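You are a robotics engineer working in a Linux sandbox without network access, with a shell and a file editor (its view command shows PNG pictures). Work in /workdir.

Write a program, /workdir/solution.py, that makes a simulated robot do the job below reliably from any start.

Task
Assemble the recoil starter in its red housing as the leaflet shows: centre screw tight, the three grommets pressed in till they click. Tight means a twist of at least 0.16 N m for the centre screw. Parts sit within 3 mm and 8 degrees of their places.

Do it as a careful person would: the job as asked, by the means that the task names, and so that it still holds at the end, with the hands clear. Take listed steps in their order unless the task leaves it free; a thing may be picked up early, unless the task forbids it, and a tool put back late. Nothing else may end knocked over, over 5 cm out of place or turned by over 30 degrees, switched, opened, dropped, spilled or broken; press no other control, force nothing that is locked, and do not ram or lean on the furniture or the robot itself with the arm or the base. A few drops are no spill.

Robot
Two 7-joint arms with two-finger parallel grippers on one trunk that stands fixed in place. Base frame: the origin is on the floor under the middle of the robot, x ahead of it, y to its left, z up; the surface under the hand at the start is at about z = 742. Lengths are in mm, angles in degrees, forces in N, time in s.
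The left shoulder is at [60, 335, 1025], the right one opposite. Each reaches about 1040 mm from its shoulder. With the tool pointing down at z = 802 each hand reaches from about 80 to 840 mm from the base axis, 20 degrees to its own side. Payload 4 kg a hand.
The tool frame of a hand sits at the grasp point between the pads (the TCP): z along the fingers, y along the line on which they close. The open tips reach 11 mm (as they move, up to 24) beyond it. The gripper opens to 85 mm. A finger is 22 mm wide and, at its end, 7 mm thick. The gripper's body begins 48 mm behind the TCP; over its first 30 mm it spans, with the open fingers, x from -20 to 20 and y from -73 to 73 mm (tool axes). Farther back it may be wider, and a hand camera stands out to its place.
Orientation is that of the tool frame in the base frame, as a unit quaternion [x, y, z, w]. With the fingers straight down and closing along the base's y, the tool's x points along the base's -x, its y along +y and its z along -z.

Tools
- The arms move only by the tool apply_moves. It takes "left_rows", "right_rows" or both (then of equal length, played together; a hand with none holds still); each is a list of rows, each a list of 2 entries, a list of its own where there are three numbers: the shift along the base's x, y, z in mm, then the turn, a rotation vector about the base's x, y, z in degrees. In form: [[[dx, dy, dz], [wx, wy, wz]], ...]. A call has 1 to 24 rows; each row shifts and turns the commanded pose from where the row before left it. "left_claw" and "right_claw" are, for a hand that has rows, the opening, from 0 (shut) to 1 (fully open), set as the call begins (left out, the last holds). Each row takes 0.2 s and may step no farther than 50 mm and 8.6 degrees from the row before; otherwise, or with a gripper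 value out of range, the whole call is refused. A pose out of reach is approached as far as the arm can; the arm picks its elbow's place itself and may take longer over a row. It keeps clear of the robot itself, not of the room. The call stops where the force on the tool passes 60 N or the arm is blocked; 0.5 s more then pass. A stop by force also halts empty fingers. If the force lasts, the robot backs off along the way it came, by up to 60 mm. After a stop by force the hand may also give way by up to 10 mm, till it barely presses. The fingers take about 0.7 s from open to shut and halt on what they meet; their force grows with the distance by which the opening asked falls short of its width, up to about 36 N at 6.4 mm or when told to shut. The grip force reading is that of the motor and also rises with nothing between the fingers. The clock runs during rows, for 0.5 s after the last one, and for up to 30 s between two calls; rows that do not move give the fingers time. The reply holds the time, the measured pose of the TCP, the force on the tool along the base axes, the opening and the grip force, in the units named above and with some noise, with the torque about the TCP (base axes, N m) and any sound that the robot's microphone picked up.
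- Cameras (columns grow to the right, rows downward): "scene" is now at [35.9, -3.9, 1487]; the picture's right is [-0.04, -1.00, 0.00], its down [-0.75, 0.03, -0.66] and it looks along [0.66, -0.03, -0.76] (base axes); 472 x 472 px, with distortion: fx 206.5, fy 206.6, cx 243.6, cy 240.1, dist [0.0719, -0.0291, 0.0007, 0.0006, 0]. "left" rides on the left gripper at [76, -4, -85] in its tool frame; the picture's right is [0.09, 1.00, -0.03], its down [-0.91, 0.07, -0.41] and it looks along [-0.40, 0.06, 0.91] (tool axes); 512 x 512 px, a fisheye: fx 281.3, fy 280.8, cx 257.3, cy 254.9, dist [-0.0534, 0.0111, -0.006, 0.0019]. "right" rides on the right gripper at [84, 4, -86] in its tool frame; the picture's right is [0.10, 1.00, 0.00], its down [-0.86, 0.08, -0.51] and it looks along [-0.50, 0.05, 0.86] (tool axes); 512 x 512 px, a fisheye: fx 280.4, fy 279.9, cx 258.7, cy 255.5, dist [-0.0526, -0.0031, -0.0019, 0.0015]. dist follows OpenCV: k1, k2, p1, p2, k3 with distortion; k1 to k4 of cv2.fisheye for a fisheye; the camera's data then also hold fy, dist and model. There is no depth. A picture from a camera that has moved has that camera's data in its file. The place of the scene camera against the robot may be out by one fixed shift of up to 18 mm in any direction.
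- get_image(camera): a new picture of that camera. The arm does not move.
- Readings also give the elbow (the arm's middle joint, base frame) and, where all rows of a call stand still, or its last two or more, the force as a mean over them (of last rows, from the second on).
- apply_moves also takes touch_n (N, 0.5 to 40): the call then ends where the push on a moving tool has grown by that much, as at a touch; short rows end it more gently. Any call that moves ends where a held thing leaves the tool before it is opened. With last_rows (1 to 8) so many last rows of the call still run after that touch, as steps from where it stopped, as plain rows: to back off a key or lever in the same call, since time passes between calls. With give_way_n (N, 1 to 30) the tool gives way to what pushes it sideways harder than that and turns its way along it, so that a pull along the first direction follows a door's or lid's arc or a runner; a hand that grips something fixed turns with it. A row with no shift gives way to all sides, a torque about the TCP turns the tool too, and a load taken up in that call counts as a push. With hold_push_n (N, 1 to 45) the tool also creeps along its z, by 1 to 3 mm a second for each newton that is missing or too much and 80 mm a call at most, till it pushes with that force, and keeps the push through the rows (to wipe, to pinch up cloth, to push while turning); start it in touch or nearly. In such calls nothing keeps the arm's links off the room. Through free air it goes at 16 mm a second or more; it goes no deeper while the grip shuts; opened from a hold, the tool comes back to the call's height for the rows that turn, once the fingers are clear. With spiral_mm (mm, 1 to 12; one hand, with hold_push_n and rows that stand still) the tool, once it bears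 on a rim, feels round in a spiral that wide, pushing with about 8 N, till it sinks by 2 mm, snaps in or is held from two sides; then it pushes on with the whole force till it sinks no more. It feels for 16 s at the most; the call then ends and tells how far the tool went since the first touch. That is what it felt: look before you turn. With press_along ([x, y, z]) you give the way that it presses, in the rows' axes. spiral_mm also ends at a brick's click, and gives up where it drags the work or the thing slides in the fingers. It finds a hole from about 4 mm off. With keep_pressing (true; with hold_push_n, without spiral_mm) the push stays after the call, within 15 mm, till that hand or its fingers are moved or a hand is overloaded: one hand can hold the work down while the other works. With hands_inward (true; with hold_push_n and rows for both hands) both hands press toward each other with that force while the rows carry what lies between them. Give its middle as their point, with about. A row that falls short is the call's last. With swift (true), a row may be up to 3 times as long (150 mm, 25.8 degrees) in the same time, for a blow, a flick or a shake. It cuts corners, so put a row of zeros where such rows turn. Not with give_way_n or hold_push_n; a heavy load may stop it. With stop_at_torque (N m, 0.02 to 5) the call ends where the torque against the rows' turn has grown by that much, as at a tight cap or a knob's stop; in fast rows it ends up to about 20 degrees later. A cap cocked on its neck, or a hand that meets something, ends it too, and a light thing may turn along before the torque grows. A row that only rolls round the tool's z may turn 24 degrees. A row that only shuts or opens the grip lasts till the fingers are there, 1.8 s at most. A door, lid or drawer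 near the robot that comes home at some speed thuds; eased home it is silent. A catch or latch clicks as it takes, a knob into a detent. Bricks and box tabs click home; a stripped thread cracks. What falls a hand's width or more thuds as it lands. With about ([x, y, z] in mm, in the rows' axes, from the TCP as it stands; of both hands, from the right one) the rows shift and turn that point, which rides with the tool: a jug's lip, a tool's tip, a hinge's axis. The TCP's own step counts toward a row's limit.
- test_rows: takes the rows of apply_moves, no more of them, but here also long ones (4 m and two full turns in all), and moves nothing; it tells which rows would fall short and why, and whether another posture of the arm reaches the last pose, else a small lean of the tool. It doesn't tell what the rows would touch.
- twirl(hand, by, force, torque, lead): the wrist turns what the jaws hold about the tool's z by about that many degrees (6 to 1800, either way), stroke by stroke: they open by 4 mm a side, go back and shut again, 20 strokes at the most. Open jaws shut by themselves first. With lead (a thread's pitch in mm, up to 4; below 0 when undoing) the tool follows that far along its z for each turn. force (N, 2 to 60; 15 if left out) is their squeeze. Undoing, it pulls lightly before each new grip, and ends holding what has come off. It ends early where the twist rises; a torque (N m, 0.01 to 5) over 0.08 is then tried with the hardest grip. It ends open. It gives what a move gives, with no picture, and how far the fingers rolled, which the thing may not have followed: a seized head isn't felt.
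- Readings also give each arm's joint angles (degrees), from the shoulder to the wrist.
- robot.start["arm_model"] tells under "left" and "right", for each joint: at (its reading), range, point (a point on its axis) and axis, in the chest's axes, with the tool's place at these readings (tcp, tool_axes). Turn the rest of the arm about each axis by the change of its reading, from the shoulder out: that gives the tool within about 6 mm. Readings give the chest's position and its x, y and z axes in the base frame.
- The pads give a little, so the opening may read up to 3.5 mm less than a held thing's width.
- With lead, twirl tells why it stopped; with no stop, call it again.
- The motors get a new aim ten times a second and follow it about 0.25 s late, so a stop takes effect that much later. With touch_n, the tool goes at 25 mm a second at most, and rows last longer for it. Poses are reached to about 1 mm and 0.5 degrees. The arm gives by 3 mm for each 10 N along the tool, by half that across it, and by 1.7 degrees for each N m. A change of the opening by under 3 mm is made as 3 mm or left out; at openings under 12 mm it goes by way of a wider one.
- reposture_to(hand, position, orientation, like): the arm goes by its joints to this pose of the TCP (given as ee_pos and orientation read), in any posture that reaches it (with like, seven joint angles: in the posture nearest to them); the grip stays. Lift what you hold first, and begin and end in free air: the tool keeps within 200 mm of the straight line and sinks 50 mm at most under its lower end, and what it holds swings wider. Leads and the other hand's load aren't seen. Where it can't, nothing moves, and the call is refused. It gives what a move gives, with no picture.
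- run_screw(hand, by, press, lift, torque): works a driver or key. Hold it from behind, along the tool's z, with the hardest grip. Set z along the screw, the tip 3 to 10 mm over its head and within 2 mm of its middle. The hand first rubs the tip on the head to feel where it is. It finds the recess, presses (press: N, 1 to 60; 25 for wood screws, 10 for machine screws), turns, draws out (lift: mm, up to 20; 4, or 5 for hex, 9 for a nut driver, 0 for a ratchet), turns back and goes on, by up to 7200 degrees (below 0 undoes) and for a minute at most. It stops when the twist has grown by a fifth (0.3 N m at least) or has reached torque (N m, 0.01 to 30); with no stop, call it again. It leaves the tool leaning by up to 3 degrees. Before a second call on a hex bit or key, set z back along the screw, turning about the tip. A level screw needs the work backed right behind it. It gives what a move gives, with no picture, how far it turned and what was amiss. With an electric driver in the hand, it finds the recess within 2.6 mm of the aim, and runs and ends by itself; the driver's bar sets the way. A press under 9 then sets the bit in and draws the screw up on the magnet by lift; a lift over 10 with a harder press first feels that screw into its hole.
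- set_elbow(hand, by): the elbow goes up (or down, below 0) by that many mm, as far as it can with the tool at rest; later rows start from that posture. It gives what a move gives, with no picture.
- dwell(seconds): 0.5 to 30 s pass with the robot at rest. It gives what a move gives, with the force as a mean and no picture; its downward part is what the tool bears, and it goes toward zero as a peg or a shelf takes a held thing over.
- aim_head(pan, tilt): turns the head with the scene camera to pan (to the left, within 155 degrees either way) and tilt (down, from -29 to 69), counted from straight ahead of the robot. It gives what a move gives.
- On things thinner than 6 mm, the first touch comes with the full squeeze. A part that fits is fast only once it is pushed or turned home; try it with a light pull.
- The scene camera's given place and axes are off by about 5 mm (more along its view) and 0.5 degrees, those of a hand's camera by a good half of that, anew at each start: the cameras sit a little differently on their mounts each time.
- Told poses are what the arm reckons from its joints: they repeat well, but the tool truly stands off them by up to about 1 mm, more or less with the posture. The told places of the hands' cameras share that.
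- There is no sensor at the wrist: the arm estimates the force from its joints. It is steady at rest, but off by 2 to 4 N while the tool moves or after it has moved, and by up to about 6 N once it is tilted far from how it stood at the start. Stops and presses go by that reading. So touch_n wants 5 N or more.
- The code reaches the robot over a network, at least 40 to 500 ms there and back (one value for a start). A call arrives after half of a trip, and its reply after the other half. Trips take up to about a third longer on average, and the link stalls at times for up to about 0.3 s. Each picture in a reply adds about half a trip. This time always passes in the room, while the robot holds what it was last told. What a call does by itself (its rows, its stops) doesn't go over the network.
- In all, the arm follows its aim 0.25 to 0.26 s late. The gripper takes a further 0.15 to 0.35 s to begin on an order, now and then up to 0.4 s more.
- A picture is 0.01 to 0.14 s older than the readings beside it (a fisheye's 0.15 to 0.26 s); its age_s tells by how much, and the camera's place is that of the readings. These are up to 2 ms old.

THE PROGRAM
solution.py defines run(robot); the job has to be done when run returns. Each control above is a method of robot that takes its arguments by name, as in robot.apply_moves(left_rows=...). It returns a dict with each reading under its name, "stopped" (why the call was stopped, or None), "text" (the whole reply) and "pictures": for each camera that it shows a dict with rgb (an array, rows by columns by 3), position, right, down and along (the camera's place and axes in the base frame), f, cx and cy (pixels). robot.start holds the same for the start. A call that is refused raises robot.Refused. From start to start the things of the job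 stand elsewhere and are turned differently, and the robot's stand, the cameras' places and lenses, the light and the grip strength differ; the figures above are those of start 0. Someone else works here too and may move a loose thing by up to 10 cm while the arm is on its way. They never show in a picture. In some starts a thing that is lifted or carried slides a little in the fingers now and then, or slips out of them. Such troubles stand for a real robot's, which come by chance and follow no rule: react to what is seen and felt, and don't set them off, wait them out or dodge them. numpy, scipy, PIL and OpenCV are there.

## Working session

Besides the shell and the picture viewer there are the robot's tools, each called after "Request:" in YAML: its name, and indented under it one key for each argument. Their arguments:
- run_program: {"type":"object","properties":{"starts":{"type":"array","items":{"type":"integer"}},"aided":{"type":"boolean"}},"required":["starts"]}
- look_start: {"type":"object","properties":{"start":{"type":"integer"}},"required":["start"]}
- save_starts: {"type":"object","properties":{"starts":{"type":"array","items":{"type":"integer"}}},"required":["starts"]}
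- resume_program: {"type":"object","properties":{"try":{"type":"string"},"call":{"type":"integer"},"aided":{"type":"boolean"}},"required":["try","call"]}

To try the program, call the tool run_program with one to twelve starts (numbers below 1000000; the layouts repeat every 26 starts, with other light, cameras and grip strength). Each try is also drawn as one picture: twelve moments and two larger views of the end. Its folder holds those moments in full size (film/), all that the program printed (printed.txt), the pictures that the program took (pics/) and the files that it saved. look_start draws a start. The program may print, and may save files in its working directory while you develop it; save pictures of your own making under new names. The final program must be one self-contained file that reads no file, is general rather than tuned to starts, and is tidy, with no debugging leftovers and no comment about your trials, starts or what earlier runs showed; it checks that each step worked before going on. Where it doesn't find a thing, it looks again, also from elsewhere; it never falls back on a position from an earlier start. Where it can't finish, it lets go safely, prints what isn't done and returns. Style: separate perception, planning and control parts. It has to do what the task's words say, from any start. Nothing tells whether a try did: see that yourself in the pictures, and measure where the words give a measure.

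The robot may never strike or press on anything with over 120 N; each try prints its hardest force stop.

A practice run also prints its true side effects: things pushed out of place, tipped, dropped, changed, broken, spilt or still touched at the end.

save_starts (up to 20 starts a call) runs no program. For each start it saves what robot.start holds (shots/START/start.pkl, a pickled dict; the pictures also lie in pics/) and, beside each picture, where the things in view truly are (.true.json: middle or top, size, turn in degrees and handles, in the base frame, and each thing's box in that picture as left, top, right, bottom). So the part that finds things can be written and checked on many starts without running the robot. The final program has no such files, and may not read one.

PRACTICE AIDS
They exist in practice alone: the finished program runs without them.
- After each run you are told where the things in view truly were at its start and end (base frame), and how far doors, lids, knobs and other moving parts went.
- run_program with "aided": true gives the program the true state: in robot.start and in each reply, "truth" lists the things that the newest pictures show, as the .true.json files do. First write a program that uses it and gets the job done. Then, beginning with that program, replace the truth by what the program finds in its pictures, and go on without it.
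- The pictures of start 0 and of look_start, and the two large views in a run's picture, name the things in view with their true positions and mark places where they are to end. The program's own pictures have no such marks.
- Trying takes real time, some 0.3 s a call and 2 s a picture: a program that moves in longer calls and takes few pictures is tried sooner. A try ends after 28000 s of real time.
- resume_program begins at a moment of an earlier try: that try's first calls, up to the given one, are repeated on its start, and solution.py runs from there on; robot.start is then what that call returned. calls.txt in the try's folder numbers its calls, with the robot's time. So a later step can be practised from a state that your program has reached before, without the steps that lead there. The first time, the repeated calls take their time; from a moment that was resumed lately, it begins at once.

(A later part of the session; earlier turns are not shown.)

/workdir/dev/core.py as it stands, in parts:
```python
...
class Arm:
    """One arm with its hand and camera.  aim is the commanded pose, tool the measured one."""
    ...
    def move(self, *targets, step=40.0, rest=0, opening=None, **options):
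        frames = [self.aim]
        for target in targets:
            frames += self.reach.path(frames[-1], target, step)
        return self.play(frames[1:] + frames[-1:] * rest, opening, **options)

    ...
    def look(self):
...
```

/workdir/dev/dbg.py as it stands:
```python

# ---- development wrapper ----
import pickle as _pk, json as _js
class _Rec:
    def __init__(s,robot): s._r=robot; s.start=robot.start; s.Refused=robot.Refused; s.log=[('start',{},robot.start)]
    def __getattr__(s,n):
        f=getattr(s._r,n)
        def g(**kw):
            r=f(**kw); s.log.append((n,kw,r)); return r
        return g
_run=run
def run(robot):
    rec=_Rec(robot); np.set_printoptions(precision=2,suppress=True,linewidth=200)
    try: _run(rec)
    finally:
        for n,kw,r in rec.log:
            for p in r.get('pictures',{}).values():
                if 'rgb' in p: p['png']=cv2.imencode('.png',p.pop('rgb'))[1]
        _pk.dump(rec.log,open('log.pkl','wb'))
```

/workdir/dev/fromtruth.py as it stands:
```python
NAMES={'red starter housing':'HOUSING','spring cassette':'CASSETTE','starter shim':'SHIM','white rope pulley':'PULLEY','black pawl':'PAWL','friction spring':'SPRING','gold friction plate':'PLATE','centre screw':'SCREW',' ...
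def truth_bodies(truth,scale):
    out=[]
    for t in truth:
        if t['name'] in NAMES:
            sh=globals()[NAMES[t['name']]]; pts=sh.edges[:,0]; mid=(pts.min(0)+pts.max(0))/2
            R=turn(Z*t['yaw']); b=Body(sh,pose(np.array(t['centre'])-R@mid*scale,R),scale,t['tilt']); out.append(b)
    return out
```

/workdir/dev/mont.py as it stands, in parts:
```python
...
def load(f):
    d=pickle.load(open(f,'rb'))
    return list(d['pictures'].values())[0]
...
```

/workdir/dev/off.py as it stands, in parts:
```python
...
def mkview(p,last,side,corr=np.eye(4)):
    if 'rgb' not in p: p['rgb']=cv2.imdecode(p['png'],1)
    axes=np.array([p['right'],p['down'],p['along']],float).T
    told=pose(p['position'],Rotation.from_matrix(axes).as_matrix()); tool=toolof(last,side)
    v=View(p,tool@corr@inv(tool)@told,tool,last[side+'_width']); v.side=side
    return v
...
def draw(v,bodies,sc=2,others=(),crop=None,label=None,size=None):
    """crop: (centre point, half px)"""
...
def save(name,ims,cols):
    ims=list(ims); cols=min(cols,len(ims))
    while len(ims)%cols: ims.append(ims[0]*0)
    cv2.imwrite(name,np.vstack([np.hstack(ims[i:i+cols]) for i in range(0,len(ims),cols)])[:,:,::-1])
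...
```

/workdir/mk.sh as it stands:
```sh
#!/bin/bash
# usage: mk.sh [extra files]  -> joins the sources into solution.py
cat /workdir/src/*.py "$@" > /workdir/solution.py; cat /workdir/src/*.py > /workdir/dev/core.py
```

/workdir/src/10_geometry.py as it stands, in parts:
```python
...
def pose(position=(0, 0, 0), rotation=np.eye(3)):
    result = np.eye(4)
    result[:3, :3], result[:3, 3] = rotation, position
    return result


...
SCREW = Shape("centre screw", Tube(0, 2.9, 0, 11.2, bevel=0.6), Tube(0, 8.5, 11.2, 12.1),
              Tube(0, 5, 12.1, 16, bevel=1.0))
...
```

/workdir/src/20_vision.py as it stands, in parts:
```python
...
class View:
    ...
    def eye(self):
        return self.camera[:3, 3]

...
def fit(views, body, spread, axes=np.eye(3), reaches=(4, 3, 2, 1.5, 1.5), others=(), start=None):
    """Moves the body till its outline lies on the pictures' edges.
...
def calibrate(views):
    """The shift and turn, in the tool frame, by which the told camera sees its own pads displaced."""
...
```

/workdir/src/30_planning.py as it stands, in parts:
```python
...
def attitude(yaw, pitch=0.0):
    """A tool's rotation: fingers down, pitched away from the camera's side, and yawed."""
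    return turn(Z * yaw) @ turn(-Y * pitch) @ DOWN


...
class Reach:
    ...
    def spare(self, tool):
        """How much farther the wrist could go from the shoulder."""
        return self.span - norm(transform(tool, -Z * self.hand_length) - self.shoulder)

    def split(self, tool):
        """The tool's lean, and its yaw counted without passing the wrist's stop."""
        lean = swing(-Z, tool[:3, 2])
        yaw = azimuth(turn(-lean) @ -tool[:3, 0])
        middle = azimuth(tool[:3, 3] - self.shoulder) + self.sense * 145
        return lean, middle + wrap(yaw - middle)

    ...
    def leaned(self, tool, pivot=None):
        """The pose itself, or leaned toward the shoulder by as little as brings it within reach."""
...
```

View /tmp/a.png

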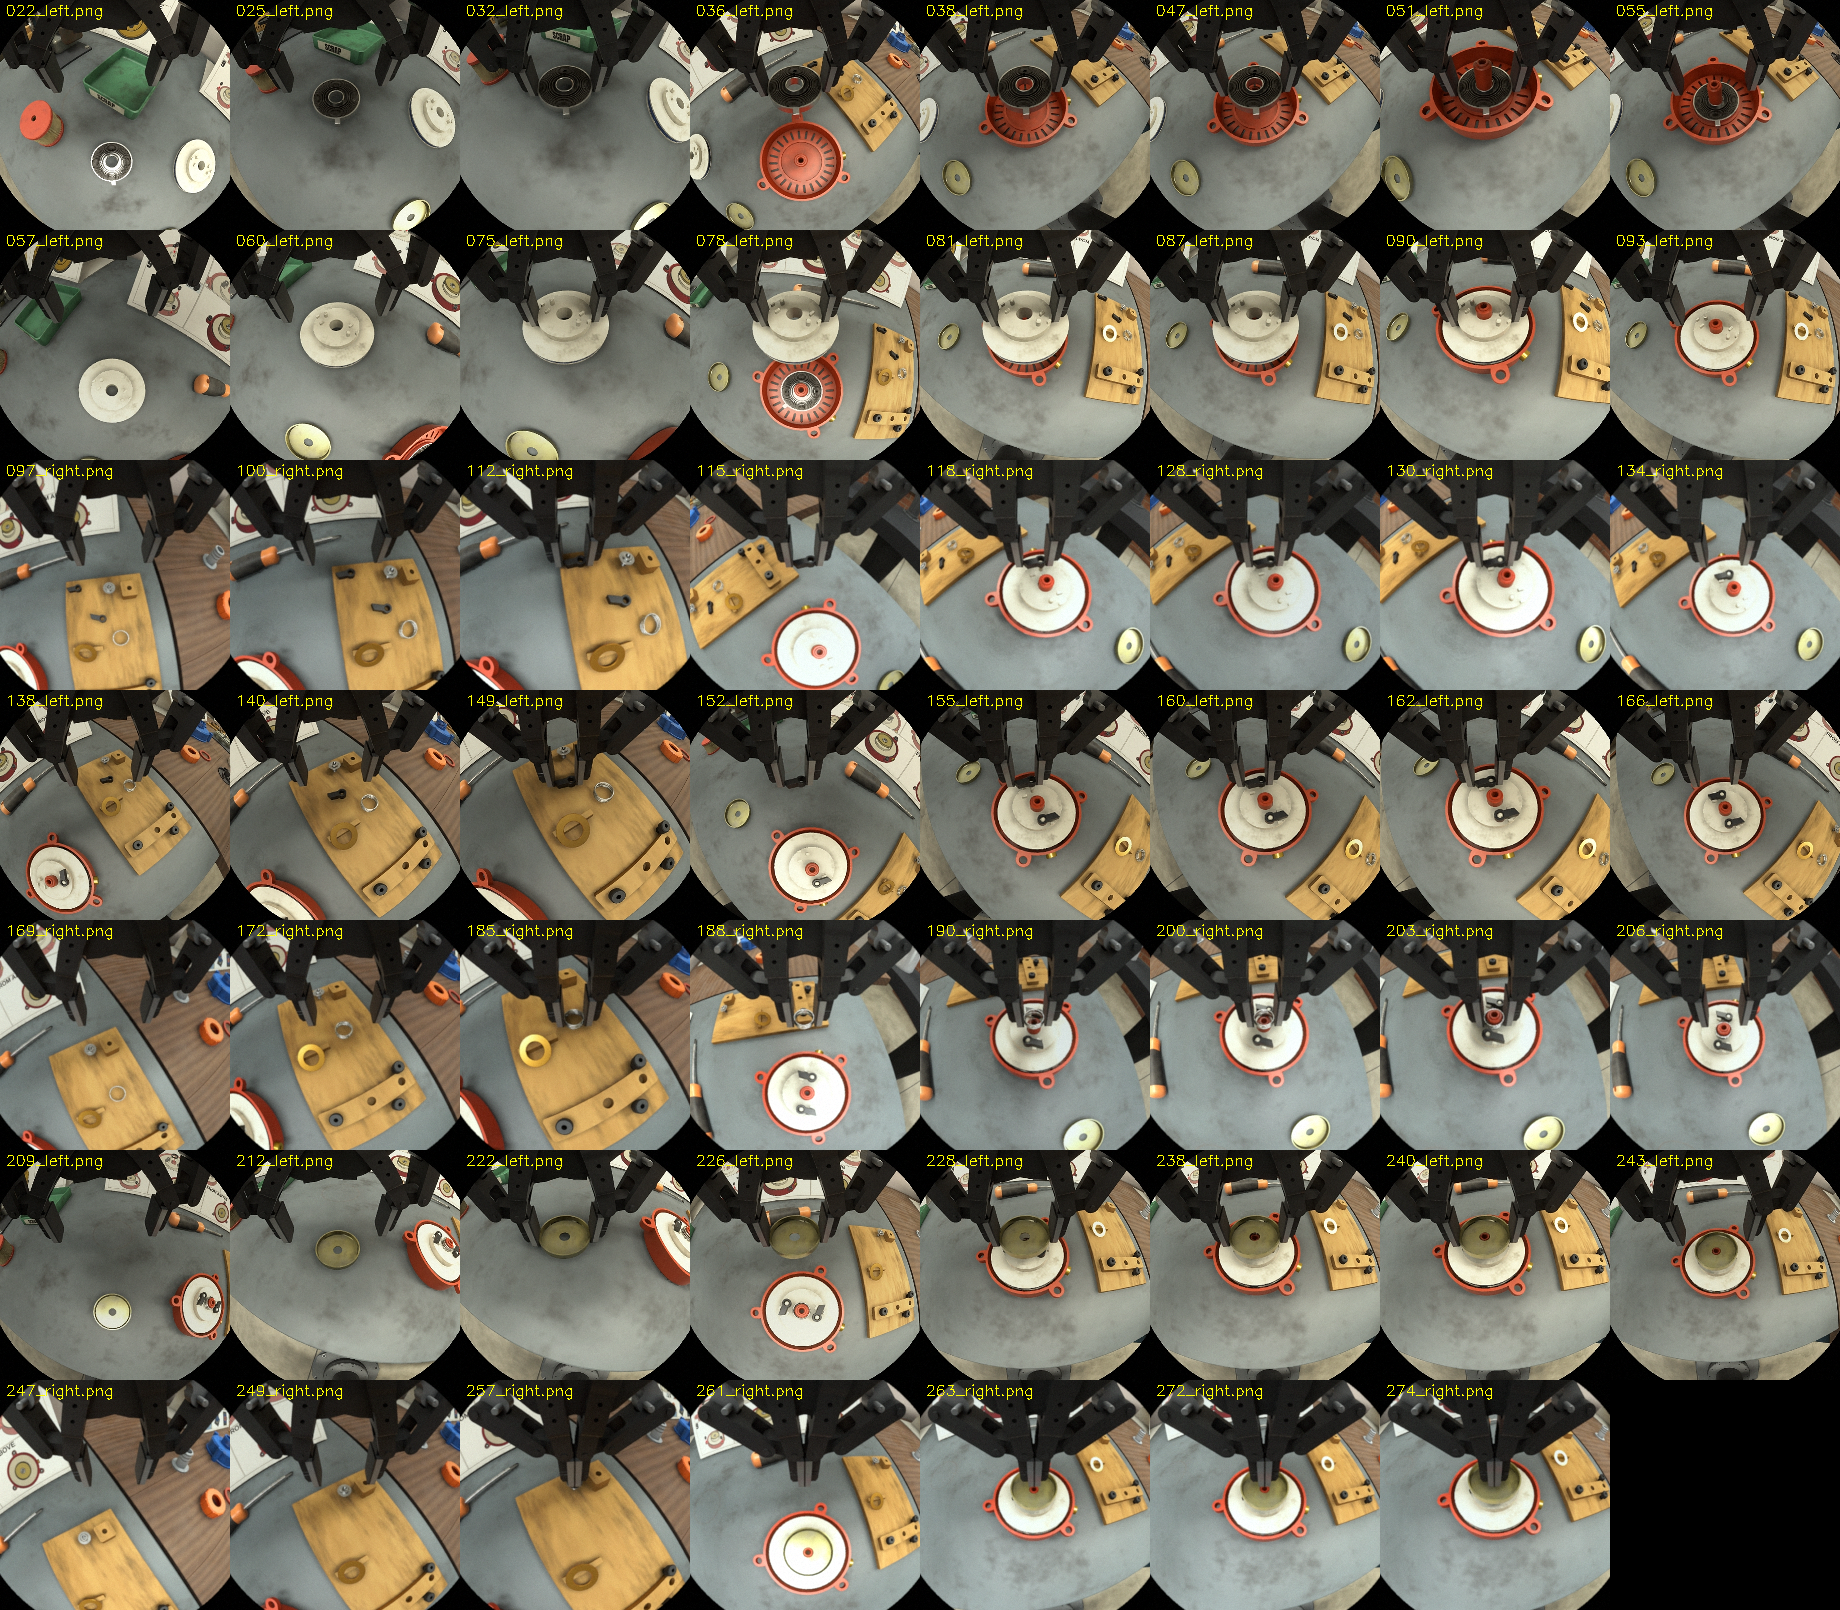

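```bash
cd /workdir/dev && cat >> off.py <<'E'
def runviews(run,calib=True):
    log=pickle.load(open(f'/workdir/runs/{run}/log.pkl','rb')); last=log[0][2]; raw=[]
    for i,(n,kw,r) in enumerate(log):
        if 'left_ee_pos' in r: last=r
        if n=='get_image' and kw['camera']!='scene': raw.append((i,r['pictures'][kw['camera']],last,kw['camera'],r.get('truth')))
    corr={}
    for s in ('left','right'):
        vs=[mkview(*x[1:4]) for x in raw if x[3]==s][:3]
        corr[s]=inv(calibrate(vs)[0]) if vs and calib else np.eye(4)
    V={}
    for i,p,l,s,t in raw:
        V[i]=mkview(p,l,s,corr[s]); V[i].truth=t; V[i].last=l
    return V,log
E
cat > v3.py <<'E'
from off import *
V,log=runviews('008_start53'); print(list(V))
ks=[k for k in V if k>208]
B=truth_bodies(V[ks[0]].truth,.966); s=[b for b in B if b.shape is SCREW][0]
s=fit([V[k] for k in ks[:2]],s,(3,3,2,3,3,0)); print(s.position,s.tilt)
for k in ks: print(k,V[k].tool[:3,3],V[k].width,[t for t in V[k].truth if 'centre s' in t['name']])
for i in range(ks[1],ks[2]+2):
    r=log[i][2]
    if 'right_ee_pos' in r: print(i,r['right_ee_pos'],r['right_contact_force'],r['right_width'],r['stopped'],log[i][1].get('right_claw'),[l for l in r['text'].split('\n') if not l.startswith(('left','right_','time','chest','head'))])
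save('/tmp/a.png',[draw(V[k],[s],crop=(s.middle,50),size=500) for k in ks[:4]],4)
E
python v3.py; sed -n 200,225p ../runs/008_start53/calls.txt | cut -c1-150
```

```text
[3, 5, 7, 11, 13, 15, 18, 20, 26, 29, 31, 38, 41, 44, 46, 48, 60, 63, 65, 70, 72, 75, 78, 80, 90, 93, 95, 104, 106, 109, 112, 114, 122, 125, 127, 132, 134, 137, 140, 142, 154, 157, 159, 168, 170, 173, 176, 178, 188, 191, 193, 202, 204, 207, 210, 212, 220, 223, 225, 234, 236]
[ 676.94 -101.64  749.76] 0.8128581252642438
210 [ 704.8 -157.6  836. ] 44.4 [{'name': 'centre screw', 'centre': [676.0, -101.0, 757.0], 'size': [16.0, 16.0, 16.0], 'yaw': -84.0, 'tilt': 0, 'foot_top_z': [749.0, 765.0]}]
212 [ 675.5 -100.6  809.9] 44.4 [{'name': 'centre screw', 'centre': [676.0, -101.0, 757.0], 'size': [16.0, 16.0, 16.0], 'yaw': -84.0, 'tilt': 0, 'foot_top_z': [749.0, 765.0]}]
220 [ 677.6 -101.3  788.7] 0.0 [{'name': 'centre screw', 'centre': [676.0, -101.0, 757.0], 'size': [16.0, 16.0, 16.0], 'yaw': -84.0, 'tilt': 0, 'foot_top_z': [749.0, 765.0]}]
223 [601.7  51.4 838.2] 0.0 [{'name': 'centre screw', 'centre': [676.0, -101.0, 757.0], 'size': [16.0, 16.0, 16.0], 'yaw': -84.0, 'tilt': 0, 'foot_top_z': [749.0, 765.0]}]
225 [532.2  55.1 828.6] 0.0 []
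234 [533.5  55.7 824.9] 0.0 []
236 [533.4  55.9 809.2] 0.0 []
213 [675.5, -100.6, 809.9] [-0.6, -0.6, -0.4] 18.4 None 0.21979610395826354 ["right joints allow a turn about the tool's z of: [320.0, -60.0]"]
214 [675.9, -101.5, 798.1] [-0.2, -0.6, 0.1] 18.4 None None ["right joints allow a turn about the tool's z of: [320.0, -60.0]"]
215 [676.3, -101.2, 793.5] [-0.6, -0.4, -0.2] 18.4 None None ["right joints allow a turn about the tool's z of: [320.0, -60.0]"]
216 [677.2, -101.9, 801.3] [0.8, -1.2, 0.1] 18.4 None None ["right joints allow a turn about the tool's z of: [320.0, -60.0]"]
217 [677.1, -101.5, 795.4] [-0.2, -1.0, 0.2] 18.4 None None ["right joints allow a turn about the tool's z of: [320.0, -60.0]"]
218 [677.4, -101.1, 788.9] [-1.1, -1.0, 2.8] 18.4 None None ["right joints allow a turn about the tool's z of: [320.0, -60.0]"]
219 [677.6, -101.3, 788.7] [0.1, -0.5, 3.1] 0.0 None 0.0 ["right joints allow a turn about the tool's z of: [320.0, -60.0]"]
221 [676.9, -101.5, 796.7] [-1.5, -0.4, -0.6] 0.0 stopped in row 3 (right hand): the held thing left the tool; the commanded pose is now the measured one None ["right joints allow a turn about the tool's z of: [320.0, -60.0]", 'stopped in row 3 (right hand): the held thing left the tool; the commanded pose is now the measured one']
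200 302.7 s apply_moves
201 304.5 s apply_moves
202 304.7 s get_image
203 306.7 s apply_moves
204 307.0 s get_image
205 309.2 s apply_moves
206 311.1 s apply_moves
207 311.4 s get_image
208 319.4 s apply_moves
209 323.3 s apply_moves
210 323.6 s get_image
211 325.5 s apply_moves
212 325.7 s get_image
213 327.2 s apply_moves
214 328.1 s apply_moves
215 329.9 s apply_moves
216 330.8 s apply_moves
217 332.6 s apply_moves
218 334.3 s apply_moves
219 337.0 s apply_moves
220 337.2 s get_image
221 338.4 s apply_moves
222 341.1 s apply_moves
223 341.4 s get_image
224 343.2 s apply_moves
225 343.4 s get_image
```

View /tmp/a.png

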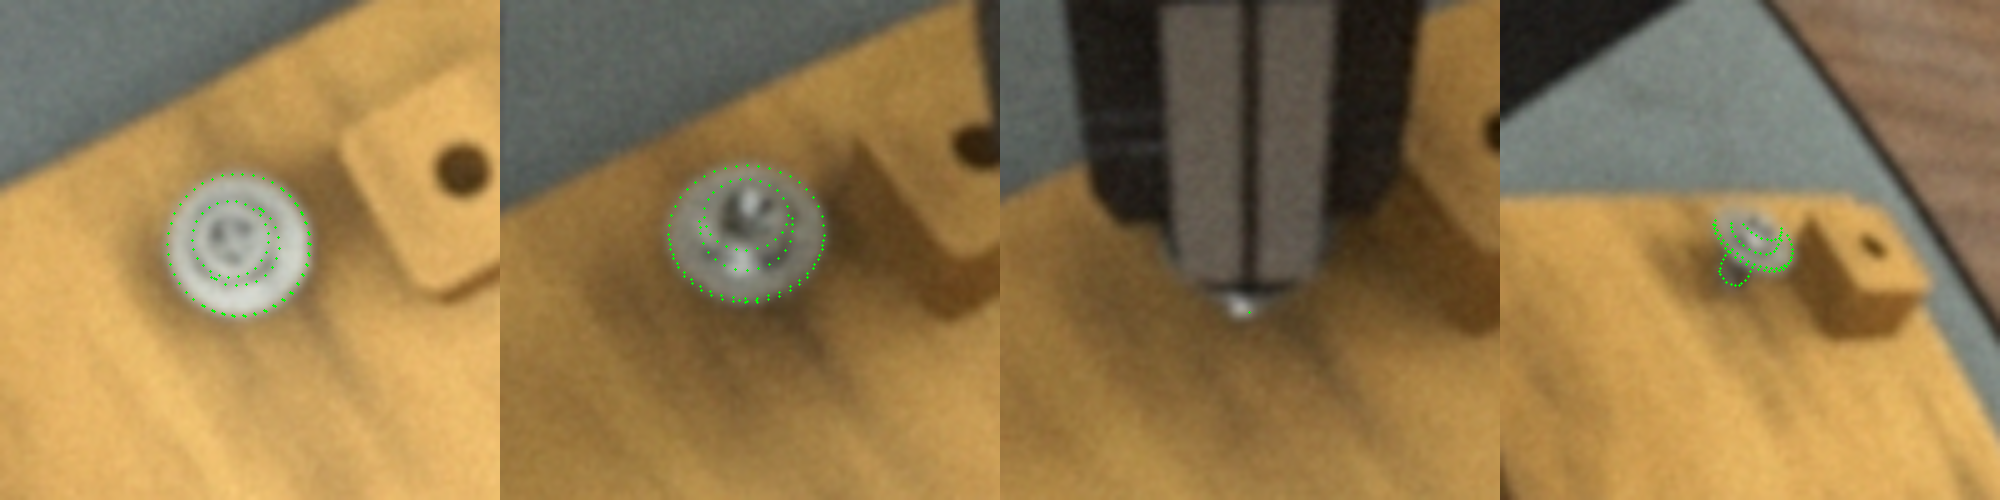

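```bash
cd /workdir && cat > dev/exp3.py <<'E'
def run(robot):
    L,R=Arm(robot,'left'),Arm(robot,'right')
    T={}
    def upd():
        for t in robot.log[-1][2].get('truth',[]): T[(t['name'],tuple(t['centre']))]=t
    upd()
    R.move(pose([420,-380,1000],attitude(0)))
    for arm,spots in ((L,[(600,300),(700,200),(620,80)]),(R,[(620,0),(720,-100),(620,-180)])):
        y=arm.reach.sense; vs=[]
        for (x_,y_),w in zip(spots,(55,70,85)):
            arm.move(arm.reach.leaned(pose([x_,y_,915],attitude(0))),rest=3,opening=w); vs.append(arm.look()); upd()
        E,errs,w=calibrate(vs); print(np.array(errs),np.array(w)**(1/6)); arm.correction=inv(E)
        if arm is L:
            h=[t for t in T.values() if 'starter housing' in t['name']][0]
            for dy in (130,0):
                arm.move(pose([h['centre'][0]+40,h['centre'][1]+dy,960],attitude(0,45)),rest=2); arm.look(); upd()
            arm.move(pose([420,y*380,1000],attitude(0)))
    P=np.array([t['centre'] for t in T.values() if t['name'] in ('starter shim','black pawl','friction spring','centre screw','rubber grommet')])
    c=(P.min(0)+P.max(0))/2
    for dx in (5,95):
        R.move(R.reach.leaned(pose(c+[dx,0,95],attitude(0))),rest=2); R.look()
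        print(R.reach.spare(R.aim),R.tool[:3,3]-R.aim[:3,3])
    print([t for t in T.values() if 'leaflet' in t['name']])
E
./mk.sh dev/exp3.py dev/dbg.py
```

```text
(no output)
```

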